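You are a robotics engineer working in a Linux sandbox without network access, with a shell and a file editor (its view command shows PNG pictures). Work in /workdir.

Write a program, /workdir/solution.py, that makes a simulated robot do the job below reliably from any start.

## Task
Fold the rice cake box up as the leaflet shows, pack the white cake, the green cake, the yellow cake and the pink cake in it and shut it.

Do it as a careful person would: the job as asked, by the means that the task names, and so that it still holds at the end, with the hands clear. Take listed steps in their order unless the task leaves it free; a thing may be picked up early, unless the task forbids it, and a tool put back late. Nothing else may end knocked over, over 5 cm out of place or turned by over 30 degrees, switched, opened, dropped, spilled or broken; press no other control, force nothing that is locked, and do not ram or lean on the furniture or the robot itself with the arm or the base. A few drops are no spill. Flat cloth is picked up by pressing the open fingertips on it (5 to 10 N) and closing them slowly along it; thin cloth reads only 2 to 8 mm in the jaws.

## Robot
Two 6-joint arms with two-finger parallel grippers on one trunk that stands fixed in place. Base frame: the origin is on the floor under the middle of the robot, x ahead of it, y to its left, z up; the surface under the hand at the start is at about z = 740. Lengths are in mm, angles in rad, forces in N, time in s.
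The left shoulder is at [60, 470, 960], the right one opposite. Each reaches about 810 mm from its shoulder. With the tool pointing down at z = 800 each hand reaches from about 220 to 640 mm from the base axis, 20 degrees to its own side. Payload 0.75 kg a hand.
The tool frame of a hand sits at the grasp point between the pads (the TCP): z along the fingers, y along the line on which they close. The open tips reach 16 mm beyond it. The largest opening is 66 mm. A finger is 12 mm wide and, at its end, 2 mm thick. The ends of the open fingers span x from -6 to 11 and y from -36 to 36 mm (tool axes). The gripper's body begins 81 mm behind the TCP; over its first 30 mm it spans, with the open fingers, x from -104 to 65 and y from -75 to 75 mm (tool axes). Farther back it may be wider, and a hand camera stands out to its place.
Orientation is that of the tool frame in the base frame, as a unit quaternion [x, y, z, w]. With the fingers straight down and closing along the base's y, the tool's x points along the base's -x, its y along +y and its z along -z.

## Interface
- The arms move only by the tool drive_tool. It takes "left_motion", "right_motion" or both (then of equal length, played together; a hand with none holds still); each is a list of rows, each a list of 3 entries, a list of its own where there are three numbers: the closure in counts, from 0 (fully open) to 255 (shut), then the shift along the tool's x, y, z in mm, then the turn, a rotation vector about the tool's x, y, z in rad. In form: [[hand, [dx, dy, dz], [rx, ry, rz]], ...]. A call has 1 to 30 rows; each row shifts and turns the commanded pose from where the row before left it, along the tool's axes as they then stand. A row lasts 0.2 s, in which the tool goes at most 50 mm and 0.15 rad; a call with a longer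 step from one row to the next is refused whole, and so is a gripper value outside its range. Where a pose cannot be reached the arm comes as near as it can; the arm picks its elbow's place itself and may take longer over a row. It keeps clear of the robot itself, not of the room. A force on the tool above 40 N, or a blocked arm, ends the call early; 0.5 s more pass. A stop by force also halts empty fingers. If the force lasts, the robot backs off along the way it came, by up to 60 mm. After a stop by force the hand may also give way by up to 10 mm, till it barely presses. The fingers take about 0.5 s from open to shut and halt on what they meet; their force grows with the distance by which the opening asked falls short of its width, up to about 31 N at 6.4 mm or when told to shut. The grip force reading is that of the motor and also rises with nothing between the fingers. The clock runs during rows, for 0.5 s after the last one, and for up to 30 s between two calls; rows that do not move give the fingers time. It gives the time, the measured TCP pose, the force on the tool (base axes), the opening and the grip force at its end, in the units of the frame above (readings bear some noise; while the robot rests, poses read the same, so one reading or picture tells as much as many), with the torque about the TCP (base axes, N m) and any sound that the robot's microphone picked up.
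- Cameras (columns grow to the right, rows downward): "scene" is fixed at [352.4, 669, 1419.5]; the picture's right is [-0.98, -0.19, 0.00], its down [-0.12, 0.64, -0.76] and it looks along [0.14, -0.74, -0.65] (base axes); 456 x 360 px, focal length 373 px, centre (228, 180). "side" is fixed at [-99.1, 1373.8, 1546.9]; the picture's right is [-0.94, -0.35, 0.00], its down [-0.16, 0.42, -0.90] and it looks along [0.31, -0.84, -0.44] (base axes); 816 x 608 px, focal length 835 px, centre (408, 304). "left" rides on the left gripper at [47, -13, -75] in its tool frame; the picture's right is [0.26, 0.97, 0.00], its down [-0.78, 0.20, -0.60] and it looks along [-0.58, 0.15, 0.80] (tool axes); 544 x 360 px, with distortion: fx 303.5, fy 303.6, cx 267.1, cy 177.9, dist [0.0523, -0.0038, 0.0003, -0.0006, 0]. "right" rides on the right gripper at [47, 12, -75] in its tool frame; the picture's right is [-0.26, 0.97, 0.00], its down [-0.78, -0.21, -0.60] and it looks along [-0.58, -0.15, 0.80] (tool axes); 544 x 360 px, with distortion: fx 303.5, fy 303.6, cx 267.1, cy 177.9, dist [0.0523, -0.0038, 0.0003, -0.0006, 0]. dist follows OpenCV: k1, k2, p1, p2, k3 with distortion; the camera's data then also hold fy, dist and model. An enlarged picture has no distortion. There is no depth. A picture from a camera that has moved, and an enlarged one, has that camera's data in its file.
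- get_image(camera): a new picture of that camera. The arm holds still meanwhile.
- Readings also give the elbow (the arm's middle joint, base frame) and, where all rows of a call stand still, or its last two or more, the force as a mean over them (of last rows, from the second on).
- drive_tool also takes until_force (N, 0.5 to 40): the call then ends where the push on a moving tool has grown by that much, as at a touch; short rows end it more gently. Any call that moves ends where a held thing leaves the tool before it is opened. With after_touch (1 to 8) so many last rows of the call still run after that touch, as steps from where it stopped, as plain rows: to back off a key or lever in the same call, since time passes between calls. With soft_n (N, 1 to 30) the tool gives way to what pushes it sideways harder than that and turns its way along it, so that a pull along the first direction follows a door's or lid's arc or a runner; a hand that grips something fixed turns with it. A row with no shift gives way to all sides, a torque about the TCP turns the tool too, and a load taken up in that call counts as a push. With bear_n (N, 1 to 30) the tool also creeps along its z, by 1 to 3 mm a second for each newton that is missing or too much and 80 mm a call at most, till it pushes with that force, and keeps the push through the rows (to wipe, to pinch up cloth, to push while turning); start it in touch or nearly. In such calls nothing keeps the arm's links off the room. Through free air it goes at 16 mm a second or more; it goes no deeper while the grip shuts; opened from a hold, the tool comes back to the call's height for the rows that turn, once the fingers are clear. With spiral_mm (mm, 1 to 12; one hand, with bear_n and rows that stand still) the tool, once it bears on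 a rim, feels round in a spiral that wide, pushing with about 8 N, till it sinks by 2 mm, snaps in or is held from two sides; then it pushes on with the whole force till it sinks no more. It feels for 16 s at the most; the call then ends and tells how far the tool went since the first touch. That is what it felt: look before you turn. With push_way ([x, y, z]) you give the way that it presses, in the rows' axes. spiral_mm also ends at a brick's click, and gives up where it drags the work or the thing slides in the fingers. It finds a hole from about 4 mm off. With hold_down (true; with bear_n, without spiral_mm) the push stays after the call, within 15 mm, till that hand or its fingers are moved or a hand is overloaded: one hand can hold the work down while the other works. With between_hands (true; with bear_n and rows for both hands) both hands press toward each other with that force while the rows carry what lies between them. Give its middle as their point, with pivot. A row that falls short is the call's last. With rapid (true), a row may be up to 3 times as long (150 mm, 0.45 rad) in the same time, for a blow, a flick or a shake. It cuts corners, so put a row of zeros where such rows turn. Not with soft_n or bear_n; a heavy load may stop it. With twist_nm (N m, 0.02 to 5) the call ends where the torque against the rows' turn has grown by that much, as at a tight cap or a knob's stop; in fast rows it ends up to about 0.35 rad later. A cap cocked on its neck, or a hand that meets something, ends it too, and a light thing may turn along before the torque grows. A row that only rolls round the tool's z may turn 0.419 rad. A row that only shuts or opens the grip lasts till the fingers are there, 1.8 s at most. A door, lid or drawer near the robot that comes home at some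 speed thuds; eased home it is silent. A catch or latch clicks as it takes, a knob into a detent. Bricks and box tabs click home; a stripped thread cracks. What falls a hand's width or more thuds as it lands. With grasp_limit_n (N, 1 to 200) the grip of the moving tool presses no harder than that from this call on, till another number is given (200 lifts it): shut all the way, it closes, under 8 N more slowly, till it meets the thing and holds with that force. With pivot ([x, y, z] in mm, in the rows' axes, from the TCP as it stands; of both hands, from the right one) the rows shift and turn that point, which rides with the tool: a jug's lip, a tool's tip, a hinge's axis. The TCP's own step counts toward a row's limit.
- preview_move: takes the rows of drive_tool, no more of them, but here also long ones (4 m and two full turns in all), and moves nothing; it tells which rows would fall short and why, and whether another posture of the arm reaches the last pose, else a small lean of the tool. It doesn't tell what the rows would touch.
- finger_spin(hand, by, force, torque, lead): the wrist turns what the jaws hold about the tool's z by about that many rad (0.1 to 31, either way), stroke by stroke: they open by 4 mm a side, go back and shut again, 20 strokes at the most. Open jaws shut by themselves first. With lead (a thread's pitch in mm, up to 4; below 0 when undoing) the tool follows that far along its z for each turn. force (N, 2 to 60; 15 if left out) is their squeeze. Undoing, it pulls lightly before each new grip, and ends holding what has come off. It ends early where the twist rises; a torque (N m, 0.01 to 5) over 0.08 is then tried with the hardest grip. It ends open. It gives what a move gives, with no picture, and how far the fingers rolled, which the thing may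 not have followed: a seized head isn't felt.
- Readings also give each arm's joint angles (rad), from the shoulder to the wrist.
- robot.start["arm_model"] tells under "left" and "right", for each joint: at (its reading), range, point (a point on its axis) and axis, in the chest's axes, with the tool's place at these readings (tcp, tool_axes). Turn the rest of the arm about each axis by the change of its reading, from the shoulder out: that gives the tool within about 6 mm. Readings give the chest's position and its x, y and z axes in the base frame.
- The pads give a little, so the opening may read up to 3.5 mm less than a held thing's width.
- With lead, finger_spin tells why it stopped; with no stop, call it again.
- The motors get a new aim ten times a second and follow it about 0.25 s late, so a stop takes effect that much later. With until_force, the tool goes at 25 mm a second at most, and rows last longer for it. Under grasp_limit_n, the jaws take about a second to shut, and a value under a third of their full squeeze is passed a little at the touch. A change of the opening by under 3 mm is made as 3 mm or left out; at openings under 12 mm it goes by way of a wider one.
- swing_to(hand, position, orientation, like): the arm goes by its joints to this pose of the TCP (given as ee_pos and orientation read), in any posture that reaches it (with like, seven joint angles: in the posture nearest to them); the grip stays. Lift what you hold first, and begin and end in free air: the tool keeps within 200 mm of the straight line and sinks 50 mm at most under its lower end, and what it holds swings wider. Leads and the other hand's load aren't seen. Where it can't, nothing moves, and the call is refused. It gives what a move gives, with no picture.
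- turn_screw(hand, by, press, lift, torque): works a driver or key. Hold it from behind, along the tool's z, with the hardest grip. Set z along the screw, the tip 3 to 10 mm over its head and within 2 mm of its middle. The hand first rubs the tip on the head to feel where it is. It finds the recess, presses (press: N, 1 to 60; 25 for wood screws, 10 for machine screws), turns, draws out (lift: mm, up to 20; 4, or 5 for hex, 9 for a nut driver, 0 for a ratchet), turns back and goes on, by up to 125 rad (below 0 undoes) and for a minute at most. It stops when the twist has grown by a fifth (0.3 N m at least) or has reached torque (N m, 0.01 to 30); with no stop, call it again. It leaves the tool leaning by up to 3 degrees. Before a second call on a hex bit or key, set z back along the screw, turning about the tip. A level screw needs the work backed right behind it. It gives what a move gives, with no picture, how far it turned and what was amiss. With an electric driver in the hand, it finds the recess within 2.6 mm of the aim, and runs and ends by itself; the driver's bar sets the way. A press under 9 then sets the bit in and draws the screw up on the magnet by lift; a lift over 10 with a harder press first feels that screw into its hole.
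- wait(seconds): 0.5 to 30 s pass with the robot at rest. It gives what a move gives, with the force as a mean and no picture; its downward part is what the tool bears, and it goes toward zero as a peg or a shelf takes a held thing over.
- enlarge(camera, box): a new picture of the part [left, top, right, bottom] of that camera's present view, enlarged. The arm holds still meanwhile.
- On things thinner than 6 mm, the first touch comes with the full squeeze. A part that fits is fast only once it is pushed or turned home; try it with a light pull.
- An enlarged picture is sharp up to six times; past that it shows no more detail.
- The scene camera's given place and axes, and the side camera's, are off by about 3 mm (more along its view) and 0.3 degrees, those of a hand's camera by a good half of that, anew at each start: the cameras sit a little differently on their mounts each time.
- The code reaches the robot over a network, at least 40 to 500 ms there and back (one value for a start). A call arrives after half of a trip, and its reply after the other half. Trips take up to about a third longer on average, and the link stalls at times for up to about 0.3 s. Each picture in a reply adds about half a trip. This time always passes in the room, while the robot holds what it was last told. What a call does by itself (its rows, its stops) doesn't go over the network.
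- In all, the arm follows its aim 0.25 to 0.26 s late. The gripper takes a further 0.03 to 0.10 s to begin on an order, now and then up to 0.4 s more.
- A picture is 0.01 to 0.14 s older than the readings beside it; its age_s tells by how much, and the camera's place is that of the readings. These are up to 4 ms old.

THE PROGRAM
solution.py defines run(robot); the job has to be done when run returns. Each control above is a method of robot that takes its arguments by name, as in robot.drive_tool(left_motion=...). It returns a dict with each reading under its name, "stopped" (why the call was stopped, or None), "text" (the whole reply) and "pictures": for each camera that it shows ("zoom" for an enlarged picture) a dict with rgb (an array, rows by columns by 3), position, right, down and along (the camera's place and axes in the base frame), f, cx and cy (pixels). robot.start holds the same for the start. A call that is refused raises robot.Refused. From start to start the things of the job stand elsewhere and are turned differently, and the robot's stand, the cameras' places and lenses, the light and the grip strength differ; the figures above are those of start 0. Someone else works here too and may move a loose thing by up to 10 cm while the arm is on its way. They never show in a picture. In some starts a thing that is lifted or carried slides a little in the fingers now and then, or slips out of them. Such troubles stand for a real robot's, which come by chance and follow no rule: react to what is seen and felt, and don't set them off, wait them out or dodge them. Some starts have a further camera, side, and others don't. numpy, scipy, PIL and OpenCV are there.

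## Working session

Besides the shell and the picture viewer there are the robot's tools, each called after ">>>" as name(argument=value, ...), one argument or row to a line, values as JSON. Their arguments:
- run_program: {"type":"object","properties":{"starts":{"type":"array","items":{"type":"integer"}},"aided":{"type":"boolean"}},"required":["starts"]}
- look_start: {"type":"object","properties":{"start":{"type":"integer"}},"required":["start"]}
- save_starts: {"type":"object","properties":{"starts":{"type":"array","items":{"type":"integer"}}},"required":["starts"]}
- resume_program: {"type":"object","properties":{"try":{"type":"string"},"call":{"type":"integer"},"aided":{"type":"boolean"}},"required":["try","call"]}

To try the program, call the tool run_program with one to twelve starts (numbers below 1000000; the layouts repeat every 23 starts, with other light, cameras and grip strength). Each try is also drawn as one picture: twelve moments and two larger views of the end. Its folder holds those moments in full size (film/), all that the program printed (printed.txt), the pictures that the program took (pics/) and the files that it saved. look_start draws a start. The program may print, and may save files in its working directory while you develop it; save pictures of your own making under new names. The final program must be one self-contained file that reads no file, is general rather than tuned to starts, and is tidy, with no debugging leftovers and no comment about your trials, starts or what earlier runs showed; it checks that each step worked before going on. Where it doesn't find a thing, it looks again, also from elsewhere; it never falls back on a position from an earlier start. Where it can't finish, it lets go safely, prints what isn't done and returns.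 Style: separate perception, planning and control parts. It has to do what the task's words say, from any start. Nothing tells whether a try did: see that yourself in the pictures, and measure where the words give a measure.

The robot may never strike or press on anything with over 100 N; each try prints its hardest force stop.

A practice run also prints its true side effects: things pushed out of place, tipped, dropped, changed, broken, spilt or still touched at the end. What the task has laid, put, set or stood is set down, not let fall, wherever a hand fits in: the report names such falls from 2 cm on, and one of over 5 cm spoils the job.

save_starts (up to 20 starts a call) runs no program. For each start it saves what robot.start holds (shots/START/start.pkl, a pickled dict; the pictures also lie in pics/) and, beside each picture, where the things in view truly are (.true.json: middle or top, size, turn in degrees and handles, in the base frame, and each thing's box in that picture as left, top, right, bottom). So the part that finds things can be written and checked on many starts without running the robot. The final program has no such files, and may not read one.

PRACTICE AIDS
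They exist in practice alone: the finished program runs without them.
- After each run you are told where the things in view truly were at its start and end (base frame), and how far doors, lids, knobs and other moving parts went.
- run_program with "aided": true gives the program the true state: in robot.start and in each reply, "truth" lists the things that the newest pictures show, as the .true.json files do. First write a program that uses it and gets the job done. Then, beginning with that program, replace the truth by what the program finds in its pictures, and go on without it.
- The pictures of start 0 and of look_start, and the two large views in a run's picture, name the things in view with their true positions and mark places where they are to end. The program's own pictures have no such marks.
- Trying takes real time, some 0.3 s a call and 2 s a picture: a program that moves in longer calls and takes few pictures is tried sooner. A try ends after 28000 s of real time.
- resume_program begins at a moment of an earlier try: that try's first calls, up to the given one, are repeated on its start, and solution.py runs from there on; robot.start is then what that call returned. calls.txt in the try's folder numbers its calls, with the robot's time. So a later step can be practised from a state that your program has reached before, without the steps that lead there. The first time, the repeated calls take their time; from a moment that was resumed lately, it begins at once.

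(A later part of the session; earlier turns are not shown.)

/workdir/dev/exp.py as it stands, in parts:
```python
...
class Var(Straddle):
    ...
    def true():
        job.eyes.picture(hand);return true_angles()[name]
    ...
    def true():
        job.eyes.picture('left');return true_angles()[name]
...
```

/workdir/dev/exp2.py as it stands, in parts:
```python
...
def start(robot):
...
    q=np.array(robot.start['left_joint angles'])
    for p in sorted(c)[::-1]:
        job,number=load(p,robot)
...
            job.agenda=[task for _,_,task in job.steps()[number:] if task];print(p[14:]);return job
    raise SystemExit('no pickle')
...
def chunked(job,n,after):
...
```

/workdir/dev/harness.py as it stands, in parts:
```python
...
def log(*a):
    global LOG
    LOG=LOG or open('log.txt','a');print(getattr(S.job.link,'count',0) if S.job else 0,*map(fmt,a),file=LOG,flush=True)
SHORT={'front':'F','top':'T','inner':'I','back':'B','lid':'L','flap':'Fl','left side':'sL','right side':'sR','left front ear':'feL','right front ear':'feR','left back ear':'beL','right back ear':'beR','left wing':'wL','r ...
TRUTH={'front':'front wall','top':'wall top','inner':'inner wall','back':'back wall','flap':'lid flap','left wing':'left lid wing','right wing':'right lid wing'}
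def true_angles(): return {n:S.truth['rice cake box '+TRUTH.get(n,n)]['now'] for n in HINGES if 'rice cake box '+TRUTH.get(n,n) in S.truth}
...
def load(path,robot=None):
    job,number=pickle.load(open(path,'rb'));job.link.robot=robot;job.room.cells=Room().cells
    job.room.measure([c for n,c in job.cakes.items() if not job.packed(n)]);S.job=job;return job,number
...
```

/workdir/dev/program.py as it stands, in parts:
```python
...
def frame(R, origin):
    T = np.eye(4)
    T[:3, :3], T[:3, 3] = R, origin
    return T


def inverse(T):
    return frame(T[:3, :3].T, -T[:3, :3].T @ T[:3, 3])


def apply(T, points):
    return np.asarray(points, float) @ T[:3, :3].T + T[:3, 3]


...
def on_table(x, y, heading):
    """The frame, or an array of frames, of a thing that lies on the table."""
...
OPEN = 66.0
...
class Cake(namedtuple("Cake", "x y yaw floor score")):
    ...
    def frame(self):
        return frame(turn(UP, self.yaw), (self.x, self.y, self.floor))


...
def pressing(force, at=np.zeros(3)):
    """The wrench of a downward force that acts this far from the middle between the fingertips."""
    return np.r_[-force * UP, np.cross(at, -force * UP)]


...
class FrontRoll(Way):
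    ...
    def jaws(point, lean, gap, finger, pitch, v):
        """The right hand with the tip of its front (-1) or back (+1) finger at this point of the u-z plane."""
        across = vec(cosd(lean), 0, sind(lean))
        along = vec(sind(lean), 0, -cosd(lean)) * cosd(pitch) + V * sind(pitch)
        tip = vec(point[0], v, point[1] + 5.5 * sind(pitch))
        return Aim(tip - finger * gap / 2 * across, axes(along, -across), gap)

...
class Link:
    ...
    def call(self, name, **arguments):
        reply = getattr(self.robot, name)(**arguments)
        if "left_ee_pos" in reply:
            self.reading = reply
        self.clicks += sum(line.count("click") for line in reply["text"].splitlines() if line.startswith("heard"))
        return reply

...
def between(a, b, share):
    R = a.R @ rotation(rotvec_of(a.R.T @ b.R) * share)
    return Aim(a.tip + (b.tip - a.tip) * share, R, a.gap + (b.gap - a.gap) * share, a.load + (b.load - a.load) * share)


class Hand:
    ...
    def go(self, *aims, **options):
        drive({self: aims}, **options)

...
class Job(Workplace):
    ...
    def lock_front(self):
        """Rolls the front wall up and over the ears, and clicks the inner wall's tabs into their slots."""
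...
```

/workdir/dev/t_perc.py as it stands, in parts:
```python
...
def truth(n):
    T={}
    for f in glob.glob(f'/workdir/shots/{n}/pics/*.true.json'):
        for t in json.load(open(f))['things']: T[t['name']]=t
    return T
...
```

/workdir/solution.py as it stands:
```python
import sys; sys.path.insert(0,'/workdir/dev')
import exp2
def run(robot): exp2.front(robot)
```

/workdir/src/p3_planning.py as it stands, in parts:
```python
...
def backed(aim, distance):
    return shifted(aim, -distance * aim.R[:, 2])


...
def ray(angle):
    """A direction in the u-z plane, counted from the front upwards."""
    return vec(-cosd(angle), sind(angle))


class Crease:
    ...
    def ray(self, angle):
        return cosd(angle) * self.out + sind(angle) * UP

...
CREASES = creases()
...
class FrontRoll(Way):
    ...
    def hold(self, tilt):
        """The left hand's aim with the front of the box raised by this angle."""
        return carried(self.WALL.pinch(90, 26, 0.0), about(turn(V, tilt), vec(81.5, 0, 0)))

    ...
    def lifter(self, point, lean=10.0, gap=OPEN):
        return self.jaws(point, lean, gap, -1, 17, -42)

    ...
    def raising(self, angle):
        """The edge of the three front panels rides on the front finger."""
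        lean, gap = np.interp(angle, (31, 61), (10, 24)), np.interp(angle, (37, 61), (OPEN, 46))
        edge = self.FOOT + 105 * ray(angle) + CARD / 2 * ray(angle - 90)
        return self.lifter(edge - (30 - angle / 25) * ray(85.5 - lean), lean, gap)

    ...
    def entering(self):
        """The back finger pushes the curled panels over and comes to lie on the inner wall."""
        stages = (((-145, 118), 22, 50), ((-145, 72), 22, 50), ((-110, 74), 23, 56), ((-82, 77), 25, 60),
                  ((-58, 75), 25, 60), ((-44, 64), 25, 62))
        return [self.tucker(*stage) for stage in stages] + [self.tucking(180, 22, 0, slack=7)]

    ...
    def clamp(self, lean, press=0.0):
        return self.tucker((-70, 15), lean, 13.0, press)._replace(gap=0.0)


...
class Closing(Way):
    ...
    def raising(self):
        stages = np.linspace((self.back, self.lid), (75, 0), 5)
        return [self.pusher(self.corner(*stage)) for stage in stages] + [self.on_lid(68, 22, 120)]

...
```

```bash
cd /workdir; cat dev/harness.py; cat stub.sh ex.sh e.sh dev/build.sh; cat dev/brief.py; cat dev/exp2.py
```

```text
"""wraps the program with logs, overlays and stage pickles"""
import os
for k in('OMP_NUM_THREADS','OPENBLAS_NUM_THREADS'): os.environ[k]='1'
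import sys,pickle,glob,time,traceback,types
sys.path.insert(0,'/workdir/dev')
import numpy as np, cv2
cv2.setNumThreads(1)
import program as P
from program import *
LOG=None;S=types.SimpleNamespace(job=None,truth={},fresh=set())
def fmt(x):
    if isinstance(x,np.ndarray): return '['+' '.join(f'{v:.1f}' if abs(v)<30 else f'{v:.0f}' for v in x.ravel())+']'
    if isinstance(x,(float,np.floating)): return f'{x:.1f}'
    return str(x)
def log(*a):
    global LOG
    LOG=LOG or open('log.txt','a');print(getattr(S.job.link,'count',0) if S.job else 0,*map(fmt,a),file=LOG,flush=True)
SHORT={'front':'F','top':'T','inner':'I','back':'B','lid':'L','flap':'Fl','left side':'sL','right side':'sR','left front ear':'feL','right front ear':'feR','left back ear':'beL','right back ear':'beR','left wing':'wL','right wing':'wR'}
TRUTH={'front':'front wall','top':'wall top','inner':'inner wall','back':'back wall','flap':'lid flap','left wing':'left lid wing','right wing':'right lid wing'}
def true_angles(): return {n:S.truth['rice cake box '+TRUTH.get(n,n)]['now'] for n in HINGES if 'rice cake box '+TRUTH.get(n,n) in S.truth}
def wrapm(cls,name):
    def deco(f):
        old=getattr(cls,name);setattr(cls,name,lambda *a,**k:f(old,*a,**k))
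    return deco
@wrapm(Link,'call')
def _(old,s,name,**k):
    r=old(s,name,**k);s.count=getattr(s,'count',0)+1
    t=r.get('truth')
    if name in('drive_tool','swing_to'): S.fresh=set()
    elif t:
        for x in (t['things'] if isinstance(t,dict) else t): S.truth[x['name']]=x;S.fresh.add(x['name'])
    if r.get('stopped'): log('STOP',r['stopped'][:150],[np.round(r[h+'_wrist_force']).tolist() for h in HANDS])
    for line in r['text'].split('\n'):
        if 'heard' in line or 'short' in line or 'reach' in line: log('  >>',line[:200])
    if name=='swing_to': log('swing',k['hand'],np.degrees(k['like']).round(),np.degrees(s.joints(k['hand'])).round())
    return r
@wrapm(Picture,'__init__')
def _(old,s,name,data,q=None):
    old(s,name,data,q);s.rgb=data['rgb'];s.n=getattr(S.job.link,'count',0) if S.job else 0
def overlay(pic,frames,tag=''):
    im=np.ascontiguousarray(pic.rgb[...,::-1]).copy();e=silhouette(pic.eye,frames)
    for p,t in zip(pic.project(e.point),e.on_table):
        if pic.covers(p,0): cv2.circle(im,(int(p[0]*16),int(p[1]*16)),12,(0,0,255) if t else (255,0,0),-1,cv2.LINE_AA,4)
    cv2.imwrite(f'v{pic.n:04d}_{pic.name}{tag}.jpg',im)
@wrapm(Tracker,'fit')
def _(old,s,*a,**k):
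    f=old(s,*a,**k);S.fits.append(f'{f.agree:.0f}/{f.seen:.0f}');return f
S.fits=[]
def state_text(tr):
    ta=true_angles();a=tr.angles;b=S.truth.get('rice cake box');p=place_of(tr.box);s=fmt(p)
    if b and 'rice cake box' in S.fresh:
        d=p-vec(*b['centre'][:2],b['yaw']+90);d[2]=(d[2]+180)%360-180;s+=' err'+fmt(d.round())+(f" tilt{b['tilt']}" if b['tilt'] else '')
    for n in HINGES:
        t=ta.get(n) if 'rice cake box '+TRUTH.get(n,n) in S.fresh else None
        if abs(a[n])>1.5 or abs(t or 0)>1.5:
            old=S.shown.get(n)
            if old is None or abs(old-a[n])>2.5 or (t is not None and abs(t-a[n])>3):
                s+=f' {SHORT[n]}={a[n]:.0f}'+('' if t is None else f'({t:.0f})');S.shown[n]=a[n]
    return s
S.shown={}
@wrapm(Eyes,'track')
def _(old,s,pictures,guesses=({},)):
    S.fits=[];ok=old(s,pictures,guesses)
    for p in pictures: overlay(p,s.tracker.frames,'' if ok else '_X')
    log('look' if ok else 'LOST',''.join(p.name[:1] if p.name in HANDS else p.name[:2].upper() for p in pictures),','.join(S.fits),state_text(s.tracker));return ok
@wrapm(Eyes,'find_cake')
def _(old,s,name,pictures,centre,reach,floor_at):
    c=old(s,name,pictures,centre,reach,floor_at);t=S.truth.get(name+' cake')
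    log('cake',name,len(pictures),reach,'none' if c is None else f'{c.x:.0f} {c.y:.0f} y{c.yaw:.0f} f{c.floor-740:.0f} s{c.score:.2f}',
        '' if not t else f"true {t['centre']} {t['yaw']} t{t['tilt']}" if c is None else f"err {c.x-t['centre'][0]:.0f} {c.y-t['centre'][1]:.0f} {c.floor+15-t['centre'][2]:.0f} y{(c.yaw-t['yaw']+45)%90-45:.0f} t{t['tilt']}");return c
@wrapm(Planner,'route')
def _(old,s,agenda):
    t=time.process_time();r=old(s,agenda);log('route',r[0],'->',r[-1],len(r),f'{time.process_time()-t:.0f}s');return r
@wrapm(Workplace,'reach_for')
def _(old,s,plan,names):
    log('reach',type(plan.way).__name__,f'm={plan.margin:.0f}',' '.join(f'{h[0]}{p.flip:+d}{p.bend:+d}' for h,p in plan.postures.items()));ok=old(s,plan,names)
    if not ok: log('NOT AS PLANNED')
    return ok
def fingers(h):
    T=inverse(h.frame)@h.tool;return f'A/B {fmt(apply(T,[0,-h.flip*h.gap/2,16]))} {fmt(apply(T,[0,h.flip*h.gap/2,16]))} gap {h.gap} F {fmt(h.frame[:3,:3].T@h.force)} q {np.degrees(h.link.joints(h.name)).round().astype(int).tolist()}'
@wrapm(Stroke,'seat')
def _(old,s):
    old(s);s.trace=[];log('seated',f'{s.way.angle:.0f} d={s.way.depth:.0f} lift={s.way.lift:.0f}'+' HOOK'*bool(s.way.hooked),fingers(s.hand))
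@wrapm(Stroke,'push')
def _(old,s,*a,**k):
    old(s,*a,**k);s.trace.append(f'{s.lean:.0f}:{s.hand.gap:.0f}/{s.hand.squeeze:.0f}/{s.hand.force[2]:.0f}')
@wrapm(Stroke,'follow')
def _(old,s,*a,**k):
    old(s,*a,**k);s.trace.append(f'{s.lean:.0f}={s.hand.gap:.0f}/{s.hand.squeeze:.0f}/{s.hand.force[2]:.0f}')
for _n in('pry','fold'):
    @wrapm(Stroke,_n)
    def _(old,s,*a,_n=_n):
        r=old(s,*a);log(_n,f'{r:.0f}',' '.join(s.trace));return r
@wrapm(Hand,'grip')
def _(old,s,gap,*a,**k):
    old(s,gap,*a,**k)
    if gap==0: log('gripped',s.name[0],fingers(s),s.squeeze)
def room_picture(job):
    h=job.room.heights;im=cv2.applyColorMap(np.clip(h*1.2,0,255).astype('u1'),cv2.COLORMAP_JET);im[h==0]=0
    im=cv2.resize(im,None,fx=4,fy=4,interpolation=cv2.INTER_NEAREST)
    for p in edge_points(job.tracker.frames): cv2.circle(im,(int((p[1]+705)*.4),int((p[0]+5)*.4)),0,(255,255,255),-1)
    for c in job.cakes.values(): cv2.circle(im,(int((c.y+705)*.4),int((c.x+5)*.4)),10,(0,255,255),1)
    cv2.imwrite('room.png',im[::-1,::-1])
def save(job,number):
    robot,reading,agenda=job.link.robot,job.link.reading,job.agenda;job.link.robot=None;job.agenda=[];job.link.reading={k:v for k,v in reading.items() if k!='pictures'}
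    keep=job.room.cells,job.room.distance,job.eyes.fixed;job.room.cells=job.room.distance=None
    job.eyes.fixed={n:Picture.__new__(Picture) for n in keep[2]}
    for n,p in keep[2].items(): job.eyes.fixed[n].__dict__={k:v for k,v in p.__dict__.items() if k not in('rgb','colour')}
    pickle.dump((job,number),open(f"stage{number:02d}_c{getattr(job.link,'count',0)}_t{S.time:.1f}.pkl",'wb'))
    job.link.robot,job.link.reading,job.agenda=robot,reading,agenda;job.room.cells,job.room.distance,job.eyes.fixed=keep
def load(path,robot=None):
    job,number=pickle.load(open(path,'rb'));job.link.robot=robot;job.room.cells=Room().cells
    job.room.measure([c for n,c in job.cakes.items() if not job.packed(n)]);S.job=job;return job,number
def run(robot,until=99,stage=None,at=None):
    if stage:
        job,first=load(glob.glob('/workdir/runs/'+stage)[0],robot);first=at or first
    else: job,first=Job(robot),0
    S.job=job;steps=job.steps();t0=time.process_time()
    for number,(what,step,_) in list(enumerate(steps))[first:until]:
        S.time=job.link.reading['time_s'];log('=====',number,what,f't={S.time:.0f} cpu={time.process_time()-t0:.0f}')
        if number: save(job,number)
        job.agenda=[task for _,_,task in steps[number:] if task]
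        try: step()
        except (Failure,Stopped,robot.Refused) as trouble:
            log('GIVEN UP',trouble);job.free_hands();print('GIVEN UP at',number,trouble);return
        except Exception:
            log(traceback.format_exc());print('CRASH at',number,traceback.format_exc().splitlines()[-1]);return
        if number==0: room_picture(job)
    S.time=job.link.reading['time_s'];save(job,number+1);log('END',f't={S.time:.0f} cpu={time.process_time()-t0:.0f}');print('END')
#!/bin/bash
# usage: stub.sh "until=5, stage='...'"
cd /workdir; dev/build.sh
cat > solution.py <<EOT
import sys; sys.path.insert(0,'/workdir/dev')
import harness
def run(robot): harness.run(robot, $1)
EOT
#!/bin/bash
cd /workdir; dev/build.sh
printf "import sys; sys.path.insert(0,'/workdir/dev')\nimport exp2\ndef run(robot): exp2.$1\n" > solution.py
#!/bin/bash
# edits from stdin
cd /workdir/dev; (echo "from ed import *"; cat) | PYTHONPATH=. python3 - && ./build.sh && python3 -m py_compile program.py && echo edited
#!/bin/bash
cd /workdir; cat src/p[1-9]_*.py > dev/program.py
import sys,re
"""short form of a log"""
for path in sys.argv[1:]:
    print('#',path); last=''
    for l in open(f'/workdir/runs/{path}/log.txt'):
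        n,_,l=l.rstrip().partition(' ')
        if l.startswith('cake') and int(n)<70 or (l.startswith('look') and l.split()[1] in('lSC','rSC') and int(n)<60): continue
        if l.startswith('reach'): last=l[6:];continue
        if l.startswith('look') and last and 'Slide' not in last: continue
        if l.startswith('seated'): l=last+' '+re.sub(r'A/B.*F \[\S+ \S+ (\S+)\]',r'F\1',l[7:]);last=''
        elif l.startswith('gripped'): l=last+' '+re.sub(r'A/B.*(gap \S+).*q',r'\1',l);last=''
        elif l.startswith('look'):
            if last: l=last;last=''
            else: l=re.sub(r'look \S+ (\d+/\d+)\S*',r'  \1',l).replace('.0','')
        elif l.startswith('STOP'): l=l[:95]
        print(n,l[:190])
from harness import *
import harness
def start(robot):
    t=robot.start['time_s'];c=[p for p in glob.glob('/workdir/runs/*/stage*.pkl') if abs(float(p.rsplit('_t',1)[1][:-4])-t)<4]
    q=np.array(robot.start['left_joint angles'])
    for p in sorted(c)[::-1]:
        job,number=load(p,robot)
        if np.abs(np.array(job.link.reading['left_joint angles'])-q).max()<.06:
            job.agenda=[task for _,_,task in job.steps()[number:] if task];print(p[14:]);return job
    raise SystemExit('no pickle')
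def tr(job,hand,names,tag='',cams=('scene',)):
    """true state; fingers in the true box frame"""
    for c in cams: job.link.call('get_image',camera=c)
    b=S.truth['rice cake box'];ta=true_angles();T=on_table(*b['centre'][:2],b['yaw']+90)
    d=place_of(inverse(tr.T0)@T) if getattr(tr,'T0',None) is not None else np.zeros(3)
    log(tag,'moved',d.round(),f"t{b['tilt']}",' '.join(f"{SHORT[n]}={ta.get(n,-99):.0f}"+('' if 'rice cake box '+TRUTH.get(n,n) in S.fresh else '?') for n in names),fingers(hand)[4:].split(' q')[0],f'{hand.squeeze:.0f}')
    return T
def chunked(job,n,after):
    old=job.link.robot.drive_tool
    class R:
        def __getattr__(s,k): return getattr(job._robot,k)
    job._robot=job.link.robot;r=R();job.link.robot=r
    def drive_tool(**k):
        keys=[x for x in k if x.endswith('_motion')];m=len(k[keys[0]])
        for i in range(0,m,n):
            rep=job._robot.drive_tool(**{**k,**{x:k[x][i:i+n] for x in keys}});job.link.reading=rep;S.fresh=set()
            if i+n>=m or rep['stopped']: return rep
            for line in rep['text'].split('\n'):
                if 'heard' in line: log('  >>',line);job.link.clicks+=line.count('click')
            after()
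    r.drive_tool=drive_tool
def side(robot,name='right side',n=3,fold=160):
    job=start(robot)
    for i in range(n):
        way=job.approach(partial(Straddle.ways,name)).way;hand=job.hands[next(iter(way.keys))];s=Stroke(hand,way,0)
        tr.T0=None;tr.T0=tr(job,hand,[name],'over');s.seat();tr(job,hand,[name],'seat')
        def w(f):
            def p(*a,**k): f(*a,**k);i and a[0]>20 and tr(job,hand,[name],f'l{a[0]:.0f}')
            return p
        s.push=w(s.push);s.follow=w(s.follow)
        try: r=s.fold(fold);s.leave()
        except Stopped: job.free_hands();r=120
        tr(job,hand,[name],'left')
        job.tracker.loosen(8,3);job.see(job.rests(name,spring_back(r),way.angle))
def probe(robot,name='right side'):
    job=start(robot)
    way=job.approach(partial(Straddle.ways,name)).way;hand=job.hands[next(iter(way.keys))];way.depth=70
    def say(tag):
        T=inverse(hand.frame)@hand.tool;a=apply(T,[0,-hand.flip*hand.gap/2,16]);log(tag,'A',a[1:],'F',(hand.frame[:3,:3].T@hand.force)[1:],'dq',((hand.link.joints('left')-hand.servo.q)*1000).round())
    for lean in(0,20,38):
        hand.go(shifted(way.aim(lean,24,24),30*UP),learn=.8);hand.go(shifted(way.aim(lean,24,24),12*UP),step=15,learn=.8);say(f'{lean} air')
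        for z,p in((0,0),(0,8),(0,14),(0,22),(0,30),(0,22),(0,14),(0,5),(0,0)):
            hand.go(shifted(way.aim(lean,24,24,p),z*UP),step=4,ramp=4,hold=2);say(f'{lean} p{p}')
    hand.go(shifted(way.aim(38,24,24),40*UP))
def front(robot,n=3):
    job=start(robot);left,right=job.hands.values();names=['front','top','inner','right side','right front ear','left front ear']
    def show(tag=''):
        job.link.call('get_image',camera='scene');job.link.call('get_image',camera='right');ta=true_angles();b=S.truth['rice cake box']
        T=inverse(on_table(*b['centre'][:2],b['yaw']+90))@frame(np.eye(3),show.err)@right.tool
        log(tag,f"t{b['tilt']}",' '.join(f"{SHORT[n]}={ta.get(n,-99):.0f}"+('' if 'rice cake box '+TRUTH.get(n,n) in S.fresh else '?') for n in names),
            *[apply(T,[0,s*right.gap/2,16])[[0,2]].round() for s in(1,-1)],(right.frame[:3,:3].T@right.force)[[0,2]].round())
    curl=job.curl_front;tuck=job.tuck_front;plain=job.link.robot
    def c(way):
        b=S.truth['rice cake box'];show.err=np.r_[b['centre'][:2]-job.tracker.box[:2,3],0]
        chunked(job,n,show);curl(way);job.link.robot=plain;show('curled')
    def t(way):
        b=S.truth['rice cake box'];show.err=np.r_[b['centre'][:2]-job.tracker.box[:2,3],0]
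        chunked(job,n,show);tuck(way);job.link.robot=plain;show('tucked');raise SystemExit
    job.curl_front=c;job.tuck_front=t;job.lock_front()
```

```bash
cd /workdir; ls runs | tail -20; cut -c1-170 runs/080_start39/log.txt; ls runs/080_start39
```

```text
069_start10
070_start10
071_start0
071_start25
071_start32
071_start35
071_start39
071_start41
072_start0
072_start1
072_start39
072_start7
073_start39
074_start39
075_start39
076_start39
077_start39
078_start39
079_start39
080_start39
421 route [359 331 18.5] -> [331 163 43] 13 1s
421 reach Slide m=22 l+1+1
424 look lr 343/402 [359 331 18.5] err[2.0 -0.0 0.0] sL=88(86) feL=85(85) beL=83(82) sR=79(78) feR=86(86) beR=80(80)
427 gripped l A/B [3.3 87 26.7] [3.3 89 26.7] gap 1.8 F [0.8 -0.1 5.2] q [10, 12, 137, 2, 31, 28] 33.0
433 look lr 324/393 [338 166 42] err[2.0 -0.0 -0.0]
433 reach FrontRoll m=16 l+1+1 r+1+1
436 look lr 328/400 [338 166 42] err[2.0 -0.0 -0.0]
439 gripped l A/B [6.5 88 25.1] [6.5 90 25.0] gap 1.8 F [0.2 -1.4 0.5] q [47, 18, 128, -2, 33, 92] 33.3
444 look rSC 144/320 [341 163 42] err[2.0 -0.0 0.0] tilt1
446  t8 F=-6 T=-2 I=-1 sR=78 feR=86 feL=85 [-194 70] [-129 82] [-4.0 2.0]
451  t6 F=-5 T=0 I=-0 sR=78 feR=86 feL=85 [-187 8.0] [-122 19.0] [-12.0 3.0]
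453  t3 F=7 T=4 I=4 sR=78 feR=86 feL=85 [-185 11.0] [-120 21.0] [-9.0 -0.0]
456  t2 F=9 T=8 I=7 sR=78 feR=86 feL=85 [-182 22.0] [-117 33] [3.0 -2.0]
458  t2 F=9 T=10 I=9 sR=78 feR=86 feL=85 [-180 27.0] [-119 40] [2.0 -6.0]
460  t2 F=4 T=16 I=15 sR=78 feR=86 feL=85 [-177 31] [-123 46] [0.0 -7.0]
462  t3 F=-2 T=20 I=25 sR=78 feR=86 feL=85 [-173 35] [-127 50] [-4.0 -6.0]
464  t0 F=30 T=26 I=34 sR=78 feR=86 feL=86 [-131 71] [-88 90] [-11.0 2.0]
466  t0 F=40 T=30 I=36 sR=78 feR=86 feL=87 [-112 78] [-70 97] [-11.0 3.0]
468  t0 F=48 T=37 I=39 sR=78 feR=86 feL=88 [-96 79] [-54 97] [-12.0 3.0]
470  t0 F=53 T=52 I=40 sR=78 feR=86 feL=88 [-80 72] [-38 91] [-12.0 4.0]
472  t0 F=60 T=63 I=40 sR=78 feR=92 feL=88 [-67 65] [-25.0 84] [-11.0 6.0]
476  t0 F=53 T=64 I=32 sR=80 feR=86 feL=88 [-75 70] [-33 89] [10.0 -1.0]
478  t0 F=37 T=44 I=24 sR=80 feR=86 feL=86 [-116 71] [-73 89] [8.0 -2.0]
480  t0 F=35 T=37 I=21 sR=80 feR=86 feL=86 [-147 83] [-105 102] [7.0 -3.0]
483 curled t0 F=35 T=37 I=21 sR=80 feR=86 feL=86 [-150 115] [-108 133] [4.0 -3.0]
485  t0 F=35 T=37 I=21 sR=80 feR=86 feL=86 [-191 77] [-145 96] [2.0 3.0]
488  t0 F=39 T=46 I=23 sR=80 feR=86 feL=87 [-164 55] [-115 75] [-7.0 3.0]
490  t0 F=58 T=50 I=25 sR=80 feR=86 feL=88 [-141 53] [-87 77] [-9.0 2.0]
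492  t0 F=71 T=54 I=26 sR=80 feR=86 feL=89 [-117 51] [-63 76] [-9.0 1.0]
494  t0 F=86 T=56 I=28 sR=81 feR=100 feL=89 [-95 41] [-39 67] [-9.0 4.0]
497  t0 F=90 T=84 I=38 sR=89 feR=94 feL=90 [-87 22.0] [-39 34] [-10.0 4.0]
500  t0 F=89 T=97 I=56 sR=90 feR=90 feL=90 [-84 14.0] [-52 14.0] [-12.0 6.0]
501 STOP stopped in row 2 (right hand): the held thing left the tool; the commanded pose is now the measured one [[1.0, -1.0, 0.0], [0.0, 2.0, 0.0]]
503  t0 F=89 T=95 I=64 sR=90 feR=90 feL=90 [-83 10.0] [-58 10.0] [12.0 -0.0]
507  t0 F=90 T=71 I=109 sR=88 feR=90 feL=90 [-83 11.0] [-74 12.0] [13.0 -2.0]
510  t0 F=90 T=76 I=104 sR=89 feR=90 feL=90 [-83 10.0] [-75 10.0] [-15.0 1.0]
515 tucked t0 F=90 T=77 I=102 sR=88 feR=90 feL=90 [-94 79] [-54 77] [-1.0 -3.0]
calls.txt
film
film.png
log.txt
pics
printed.txt
solution.py
v0423_left.jpg
v0424_right.jpg
v0432_left.jpg
v0433_right.jpg
v0435_left.jpg
v0436_right.jpg
v0443_right.jpg
v0444_scene.jpg
```

```bash
cd /workdir; cp -r src src_ctx11
./e.sh <<'E'
between(p3,"        self.over = self.lifter((-198, 70))","    def hold(self, tilt):",'''        self.over = self.lifter((-192, 88), self.HOOK)
        self.keys = {"left": self.way_in + [self.hold(0), self.hold(self.TILT)],
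                     "right": [self.over, *self.hooking(), *self.curling()[1::4],
                               self.entering()[0], self.entering()[4], self.clamp(0), backed(self.clamp(-2), 70)]}

''')
sub(p3,'''    WALL = CREASES["left side"]
    FOOT,''','''    WALL, TILT, HOOK = CREASES["left side"], 20, 33
    FOOT,''')
sub(p3,"def lifter(self, point, lean=10.0, gap=OPEN):","def lifter(self, point, lean, gap=OPEN):")
between(p3,"    def raising(self, angle):","        points += [self.TOP",'''    def hooking(self):
        """The front finger slips under the edge of the three front panels while the box is tilted."""
        return [self.lifter(point, self.HOOK) for point in ((-177, 60), (-160, 40))]

    def curling(self):
        """The front finger goes round the three creases, one after the other."""
        rising = [self.lifter(self.FOOT + r * ray(a), *hand)
                  for a, r, *hand in ((38, 86, 31, 62), (50, 83, 28, 56), (60, 80, 26, 50))]
        points = [self.FOOT + 77 * ray(a) for a in (70, 78, 86, 94)]
''')
sub(p3,'''        return [self.lifter(point, 24, 46.0) for point in points]

    def leaving''','''        return rising + [self.lifter(point, 24, 46.0) for point in points]

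    def leaving''')
between(p5,"        left.go(way.hold(8), spin=0.05, hold=1)","        right.go(*way.leaving()",'''        left.go(way.hold(way.TILT), spin=0.05, hold=1)
        right.go(*way.hooking(), step=10, learn=0.5)
        left.go(way.hold(0), spin=0.04, hold=1)
        right.go(*way.curling(), step=9)
''')
E
sed -n '/^class FrontRoll/,/^class TipBack/p' src/p3_planning.py | head -60; cat dev/dryrun.py dev/drysum.sh; python3 - <<'E'
import json
t=json.load(open('/workdir/shots/0/pics/000_scene.true.json')) if __import__('os').path.exists('/workdir/shots/0/pics/000_scene.true.json') else None
print([x for x in (t['things'] if isinstance(t,dict) else t) if 'inner' in x['name'] or x['name']=='rice cake box'])
E
```

```text
edited
class FrontRoll(Way):
    """The left hand holds the box by its left wall while the right rolls the front wall up and over."""

    flips, headings = (1,), (15, 50)
    WALL, TILT, HOOK = CREASES["left side"], 20, 33
    FOOT, TOP, INNER = vec(-81.8, 1.5), vec(-81.8, 50.5), vec(-74.7, 50.5)

    @classmethod
    def ways(cls, angles):
        return [cls(angles["left side"])]

    def __init__(self, wall_angle):
        self.way_in = self.WALL.way_in(wall_angle)
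        self.over = self.lifter((-192, 88), self.HOOK)
        self.keys = {"left": self.way_in + [self.hold(0), self.hold(self.TILT)],
                     "right": [self.over, *self.hooking(), *self.curling()[1::4],
                               self.entering()[0], self.entering()[4], self.clamp(0), backed(self.clamp(-2), 70)]}

    def hold(self, tilt):
        """The left hand's aim with the front of the box raised by this angle."""
        return carried(self.WALL.pinch(90, 26, 0.0), about(turn(V, tilt), vec(81.5, 0, 0)))

    @staticmethod
    def jaws(point, lean, gap, finger, pitch, v):
        """The right hand with the tip of its front (-1) or back (+1) finger at this point of the u-z plane."""
        across = vec(cosd(lean), 0, sind(lean))
        along = vec(sind(lean), 0, -cosd(lean)) * cosd(pitch) + V * sind(pitch)
        tip = vec(point[0], v, point[1] + 5.5 * sind(pitch))
        return Aim(tip - finger * gap / 2 * across, axes(along, -across), gap)

    def lifter(self, point, lean, gap=OPEN):
        return self.jaws(point, lean, gap, -1, 17, -42)

    def tucker(self, point, lean, gap, press=0.0):
        return self.jaws(point + vec(3, 0), lean, gap, 1, 21, -45)._replace(load=pressing(press))

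    def hooking(self):
        """The front finger slips under the edge of the three front panels while the box is tilted."""
        return [self.lifter(point, self.HOOK) for point in ((-177, 60), (-160, 40))]

    def curling(self):
        """The front finger goes round the three creases, one after the other."""
        rising = [self.lifter(self.FOOT + r * ray(a), *hand)
                  for a, r, *hand in ((38, 86, 31, 62), (50, 83, 28, 56), (60, 80, 26, 50))]
        points = [self.FOOT + 77 * ray(a) for a in (70, 78, 86, 94)]
        points += [self.TOP + r * ray(a) for a, r in ((120, 31), (135, 33), (150, 36), (165, 39))]
        points += [self.INNER + r * ray(a) for a, r in ((180, 34), (195, 35), (205, 36))]
        return rising + [self.lifter(point, 24, 46.0) for point in points]

    def leaving(self):
        points = (-42, 52), (-50, 68), (-75, 80), (-110, 76), (-145, 72), (-150, 115)
        return [self.lifter(point, 24, 46.0) for point in points]

    def entering(self):
        """The back finger pushes the curled panels over and comes to lie on the inner wall."""
        stages = (((-145, 118), 22, 50), ((-145, 72), 22, 50), ((-110, 74), 23, 56), ((-82, 77), 25, 60),
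                  ((-58, 75), 25, 60), ((-44, 64), 25, 62))
        return [self.tucker(*stage) for stage in stages] + [self.tucking(180, 22, 0, slack=7)]

    def tucking(self, angle, lean, press, slack=2):
"""kinematic stand-in for the robot: checks the program's logic and the planner"""
from harness import *
from t_perc import truth
import program as P
class Fake:
    class Refused(Exception): pass
    def __init__(s,st):
        s.start=st;s.r={k:v for k,v in st.items() if k!='pictures'};s.rows=0
        s.arms={h:Arm(st['arm_model'][h],np.array(st['chest position'])) for h in HANDS}
        s.T={h:s.arms[h].forward(np.array(st[h+'_joint angles'])[JOINTS]) for h in HANDS}
    def set(s,h,T,bend=None):
        q0=np.array(s.r[h+'_joint angles'])[JOINTS];q=wrap(s.arms[h].solve(T[:3,3],T[:3,:3],bend or np.sign(q0[4]))[0]);s.T[h]=T
        if bend is None and np.abs(q-q0).max()>.45: log('!! jump',h,np.degrees(q0),np.degrees(q))
        s.r[h+'_joint angles']=np.insert(q,2,0);s.r[h+'_ee_pos']=T[:3,3];s.r[h+'_orientation']=Rotation.from_matrix(T[:3,:3]).as_quat()
    def drive_tool(s,**k):
        for h in HANDS:
            for g,d,r in k.get(h+'_motion',[]):
                s.set(h,s.T[h]@nudge(np.r_[d,r]));s.r[h+'_finger_gap']=49. if k.get('grasp_limit_n')==3 else 66*(1-g/255);s.r[h+'_grip_force']=7.
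        n=max(len(k.get(h+'_motion',[])) for h in HANDS);s.r['time_s']+=.2*n+.8;s.r['stopped']=None;s.r['text']='';return dict(s.r)
    def swing_to(s,hand,position,orientation,like):
        s.set(hand,frame(Rotation.from_quat(orientation).as_matrix(),position),np.sign(like[5]));return dict(s.r)
def mock(job,T):
    def track(pictures,guesses=({},)):
        for n,(a,sp) in guesses[0].items(): job.tracker.assume_angle(n,a,1)
        return True
    job.eyes.track=track;job.eyes.picture=lambda *a,**k:None
    def find(name,pictures,centre,reach,floor_at):
        if job.inside(*centre[:2]): return Cake(*centre[:2],0,743,1)
        t=T[name+' cake'];return Cake(*t['centre'][:2],t['yaw'],752,1)
    job.eyes.find_cake=find
if __name__=='__main__':
    P.Stroke.fold=lambda s,t:t;P.STIFFNESS=P.STIFFNESS*1e6;P.FRICTION=P.FRICTION*0
    os.makedirs('/workdir/t/dry',exist_ok=True);os.chdir('/workdir/t/dry');open('log.txt','w')
    for a in sys.argv[1:]:
        if a.isdigit():
            n=int(a);st=pickle.load(open(f'/workdir/shots/{n}/start.pkl','rb'));T=truth(n);robot=Fake(st);job=S.job=Job(robot)
            pics=list(job.eyes.fixed.values());job.eyes.search(pics,vec(400,100),270,np.arange(-40,90,5))
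            for h in HANDS:
                p=Picture(h,st['pictures'][h],job.link.joints(h));job.eyes.track([p]);pics.append(p)
            mock(job,T);job.cakes={c:job.eyes.find_cake(c,0,(0,0),0,0) for c in CAKES}
            job.room.carve(job.eyes.views(pics),job.tracker.frames,list(job.cakes.values()));room_picture(job);job.park(*HANDS)
            log('tour',[len(job.planner.tour(h,job.eyes.mounts[h],job.hands[h].servo.q,40)) for h in HANDS])
        else:
            job,_=load(glob.glob(f'/workdir/runs/{a}/stage01*')[0]);r=job.link.reading;robot=Fake.__new__(Fake);robot.r=dict(r);robot.arms=job.tracker.arms
            robot.T={h:job.hands[h].servo.command for h in HANDS};job.link.robot=robot
            for h in job.hands.values(): h.sag*=0
            mock(job,{c+' cake':dict(centre=k[:2],yaw=k.yaw) for c,k in job.cakes.items()})
        steps=job.steps();log('#####',a,place_of(job.tracker.box))
        for number,(what,step,_) in list(enumerate(steps))[1:]:
            job.agenda=[task for _,_,task in steps[number:] if task];log('=',what)
            try: step()
            except Failure as e: log('FAIL',e);break
        log('t',robot.r['time_s'])
#!/bin/bash
sed 's/^[0-9]* //' /workdir/t/dry/log.txt | awk '/####/{printf "\n%s",$0;n=0;next} /^=/{n++;next} /^route/{printf " |%d %s %s %s",n,$6,$7,$8;next} /FAIL/{printf " %d %s",n,$0} /jump/{printf " J%d",n} /^reach/{split($3,a,"=");if(a[2]<8)printf " m%d:%s%s",n,substr($2,1,2),a[2]}' | sed 's/\.[0-9]//g' | cut -c1-330; echo
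[{'name': 'rice cake box', 'centre': [314.0, 114.0, 741.0], 'size': [173.0, 163.0, 3.0], 'yaw': -113.0, 'tilt': 0, 'foot_top_z': [740.0, 743.0], 'box': [238, 213, 336, 295]}]
```

```bash
cd /workdir; cat >> dev/exp2.py <<'E'
def front2(robot,n=4):
    job=start(robot);left,right=job.hands.values();names=['front','top','inner','right side','right front ear','left front ear']
    def show(tag=''):
        job.link.call('get_image',camera='scene');ta=true_angles();b=S.truth['rice cake box']
        T=inverse(on_table(*b['centre'][:2],b['yaw']+90))@frame(np.eye(3),show.err)@right.tool
        log(tag,f"t{b['tilt']}",' '.join(f"{SHORT[n]}={ta.get(n,-99)}"+('' if 'rice cake box '+TRUTH.get(n,n) in S.fresh else '?') for n in names),
            *[apply(T,[0,s*right.gap/2,16])[[0,2]].round() for s in(1,-1)],(right.frame[:3,:3].T@right.force)[[0,2]].round())
    curl=job.curl_front;tuck=job.tuck_front;plain=job.link.robot
    def c(way):
        b=S.truth['rice cake box'];show.err=np.r_[b['centre'][:2]-job.tracker.box[:2,3],0]
        chunked(job,n,show);curl(way);job.link.robot=plain;show('curled')
    def t(way):
        tuck(way);show('tucked');log([x for x in S.truth.values() if 'inner' in x['name']])
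        for v in(-45,20):
            def top(z,press=0): return way.jaws(vec(-78,z),0,0,1,25,v)._replace(load=pressing(press))
            right.go(top(75),learn=.8);right.go(top(58),step=8,learn=.6)
            for p in(4,8,12,16): right.go(top(51,p),step=4,hold=1);show(f'press{p}')
            right.go(top(75));show('off')
        raise SystemExit
    job.curl_front=c;job.tuck_front=t;job.lock_front()
E
./ex.sh "front2(robot)"
```

```text
(no output)
```

>>> resume_program(
  try="072_start39",
  call=421,
  aided=true,
)

```text
start 39: the program ran to its end; ended at 787 s after 101 calls; force stops 0; side effects: cake box left side is still touched; picture: runs/081_start39/film.png
truly, at the start (base frame, mm): rice cake box middle [370.0, 297.0, 741.0], turned -77.0 degrees; white cake middle [567.0, 4.0, 767.0], turned 169.0 degrees; rice cake box inside top [371.0, 297.0, 743.0], turned -77.0 degrees; green cake middle [472.0, 18.0, 767.0], turned 177.0 degrees; yellow cake middle [552.0, -91.0, 767.0], turned 165.0 degrees; pink cake middle [457.0, -77.0, 767.0], turned 173.0 degrees; rice cake box back wall middle [474.0, 320.0, 741.0], turned to -0.0 degrees (shut 90.0, open 0.0); rice cake box right side middle [394.0, 188.0, 741.0], turned to 0.0 degrees (shut 90.0, open 0.0); rice cake box right back ear middle [497.0, 211.0, 741.0], turned to 0.0 degrees (shut 90.0, open 0.0); rice cake box left side middle [346.0, 405.0, 741.0], turned to 0.0 degrees (shut 90.0, open 0.0); rice cake box front wall middle [266.0, 274.0, 741.0], turned to -0.0 degrees (shut 90.0, open 0.0); rice cake box left back ear middle [449.0, 428.0, 741.0], turned to 0.0 degrees (shut 90.0, open 0.0); rice cake box wall top middle [239.0, 268.0, 741.0], turned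 to -0.0 degrees (shut 90.0, open 0.0); rice cake box right front ear middle [289.0, 165.0, 741.0], turned to -0.0 degrees (shut 90.0, open 0.0); rice cake box lid middle [572.0, 342.0, 741.0], turned to 0.0 degrees (shut 90.0, open 0.0); rice cake box left front ear middle [241.0, 382.0, 741.0], turned to -0.0 degrees (shut 90.0, open 0.0)
truly, at the end (base frame, mm): rice cake box middle [343.0, 142.0, 743.0], turned -42.0 degrees; white cake middle [567.0, 4.0, 767.0], turned 169.0 degrees; rice cake box inside top [344.0, 143.0, 745.0], turned -42.0 degrees; green cake middle [472.0, 18.0, 767.0], turned 177.0 degrees; yellow cake middle [552.0, -91.0, 767.0], turned 165.0 degrees; pink cake middle [457.0, -77.0, 767.0], turned 173.0 degrees; rice cake box left side middle [278.0, 199.0, 768.0], turned to 88.9 degrees (shut 90.0, open 0.0); rice cake box left front ear middle [246.0, 120.0, 767.0], turned to 84.9 degrees (shut 90.0, open 0.0); rice cake box left back ear middle [353.0, 243.0, 770.0], turned to 81.6 degrees (shut 90.0, open 0.0); rice cake box front wall middle [273.0, 62.0, 741.0], turned to 1.3 degrees (shut 90.0, open 0.0); rice cake box right front ear middle [338.0, 38.0, 773.0], turned to 86.0 degrees (shut 90.0, open 0.0); rice cake box wall top middle [254.0, 42.0, 742.0], turned to 0.7 degrees (shut 90.0, open 0.0); rice cake box inner wall middle [236.0, 21.0, 742.0], turned to 0.5 degrees (shut 90.0, open 0.0); rice cake box back wall middle [414.0, 221.0, 745.0], turned to -1.6 degrees (shut 90.0, open 0.0); rice cake box right side middle [412.0, 80.0, 767.0], turned to 75.1 degrees (shut 90.0, open 0.0); rice cake box right back ear middle [448.0, 159.0, 776.0], turned to 79.6 degrees (shut 90.0, open 0.0)
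truly, parts that move: rice cake box back wall turns from 90 (shut) to 0 (open) degrees: -0 at the start, -1.9 to 8 on the way, -1.6 at the end; rice cake box right side turns from 90 (shut) to 0 (open) degrees: 0 at the start, 0 to 91.9 on the way, 75.1 at the end; rice cake box right back ear turns from 90 (shut) to 0 (open) degrees: 0 at the start, 0 to 80.2 on the way, 79.6 at the end; rice cake box left side turns from 90 (shut) to 0 (open) degrees: 0 at the start, 0 to 90 on the way, 88.9 at the end; rice cake box front wall turns from 90 (shut) to 0 (open) degrees: -0 at the start, -14.7 to 4.4 on the way, 1.3 at the end; rice cake box left back ear turns from 90 (shut) to 0 (open) degrees: 0 at the start, 0 to 81.8 on the way, 81.6 at the end; rice cake box wall top turns from 90 (shut) to 0 (open) degrees: -0 at the start, -5.7 to 0.8 on the way, 0.7 at the end; rice cake box right front ear turns from 90 (shut) to 0 (open) degrees: -0 at the start, -0 to 115.8 on the way, 86 at the end
072_start39/stage11_c421_t656.4.pkl
```

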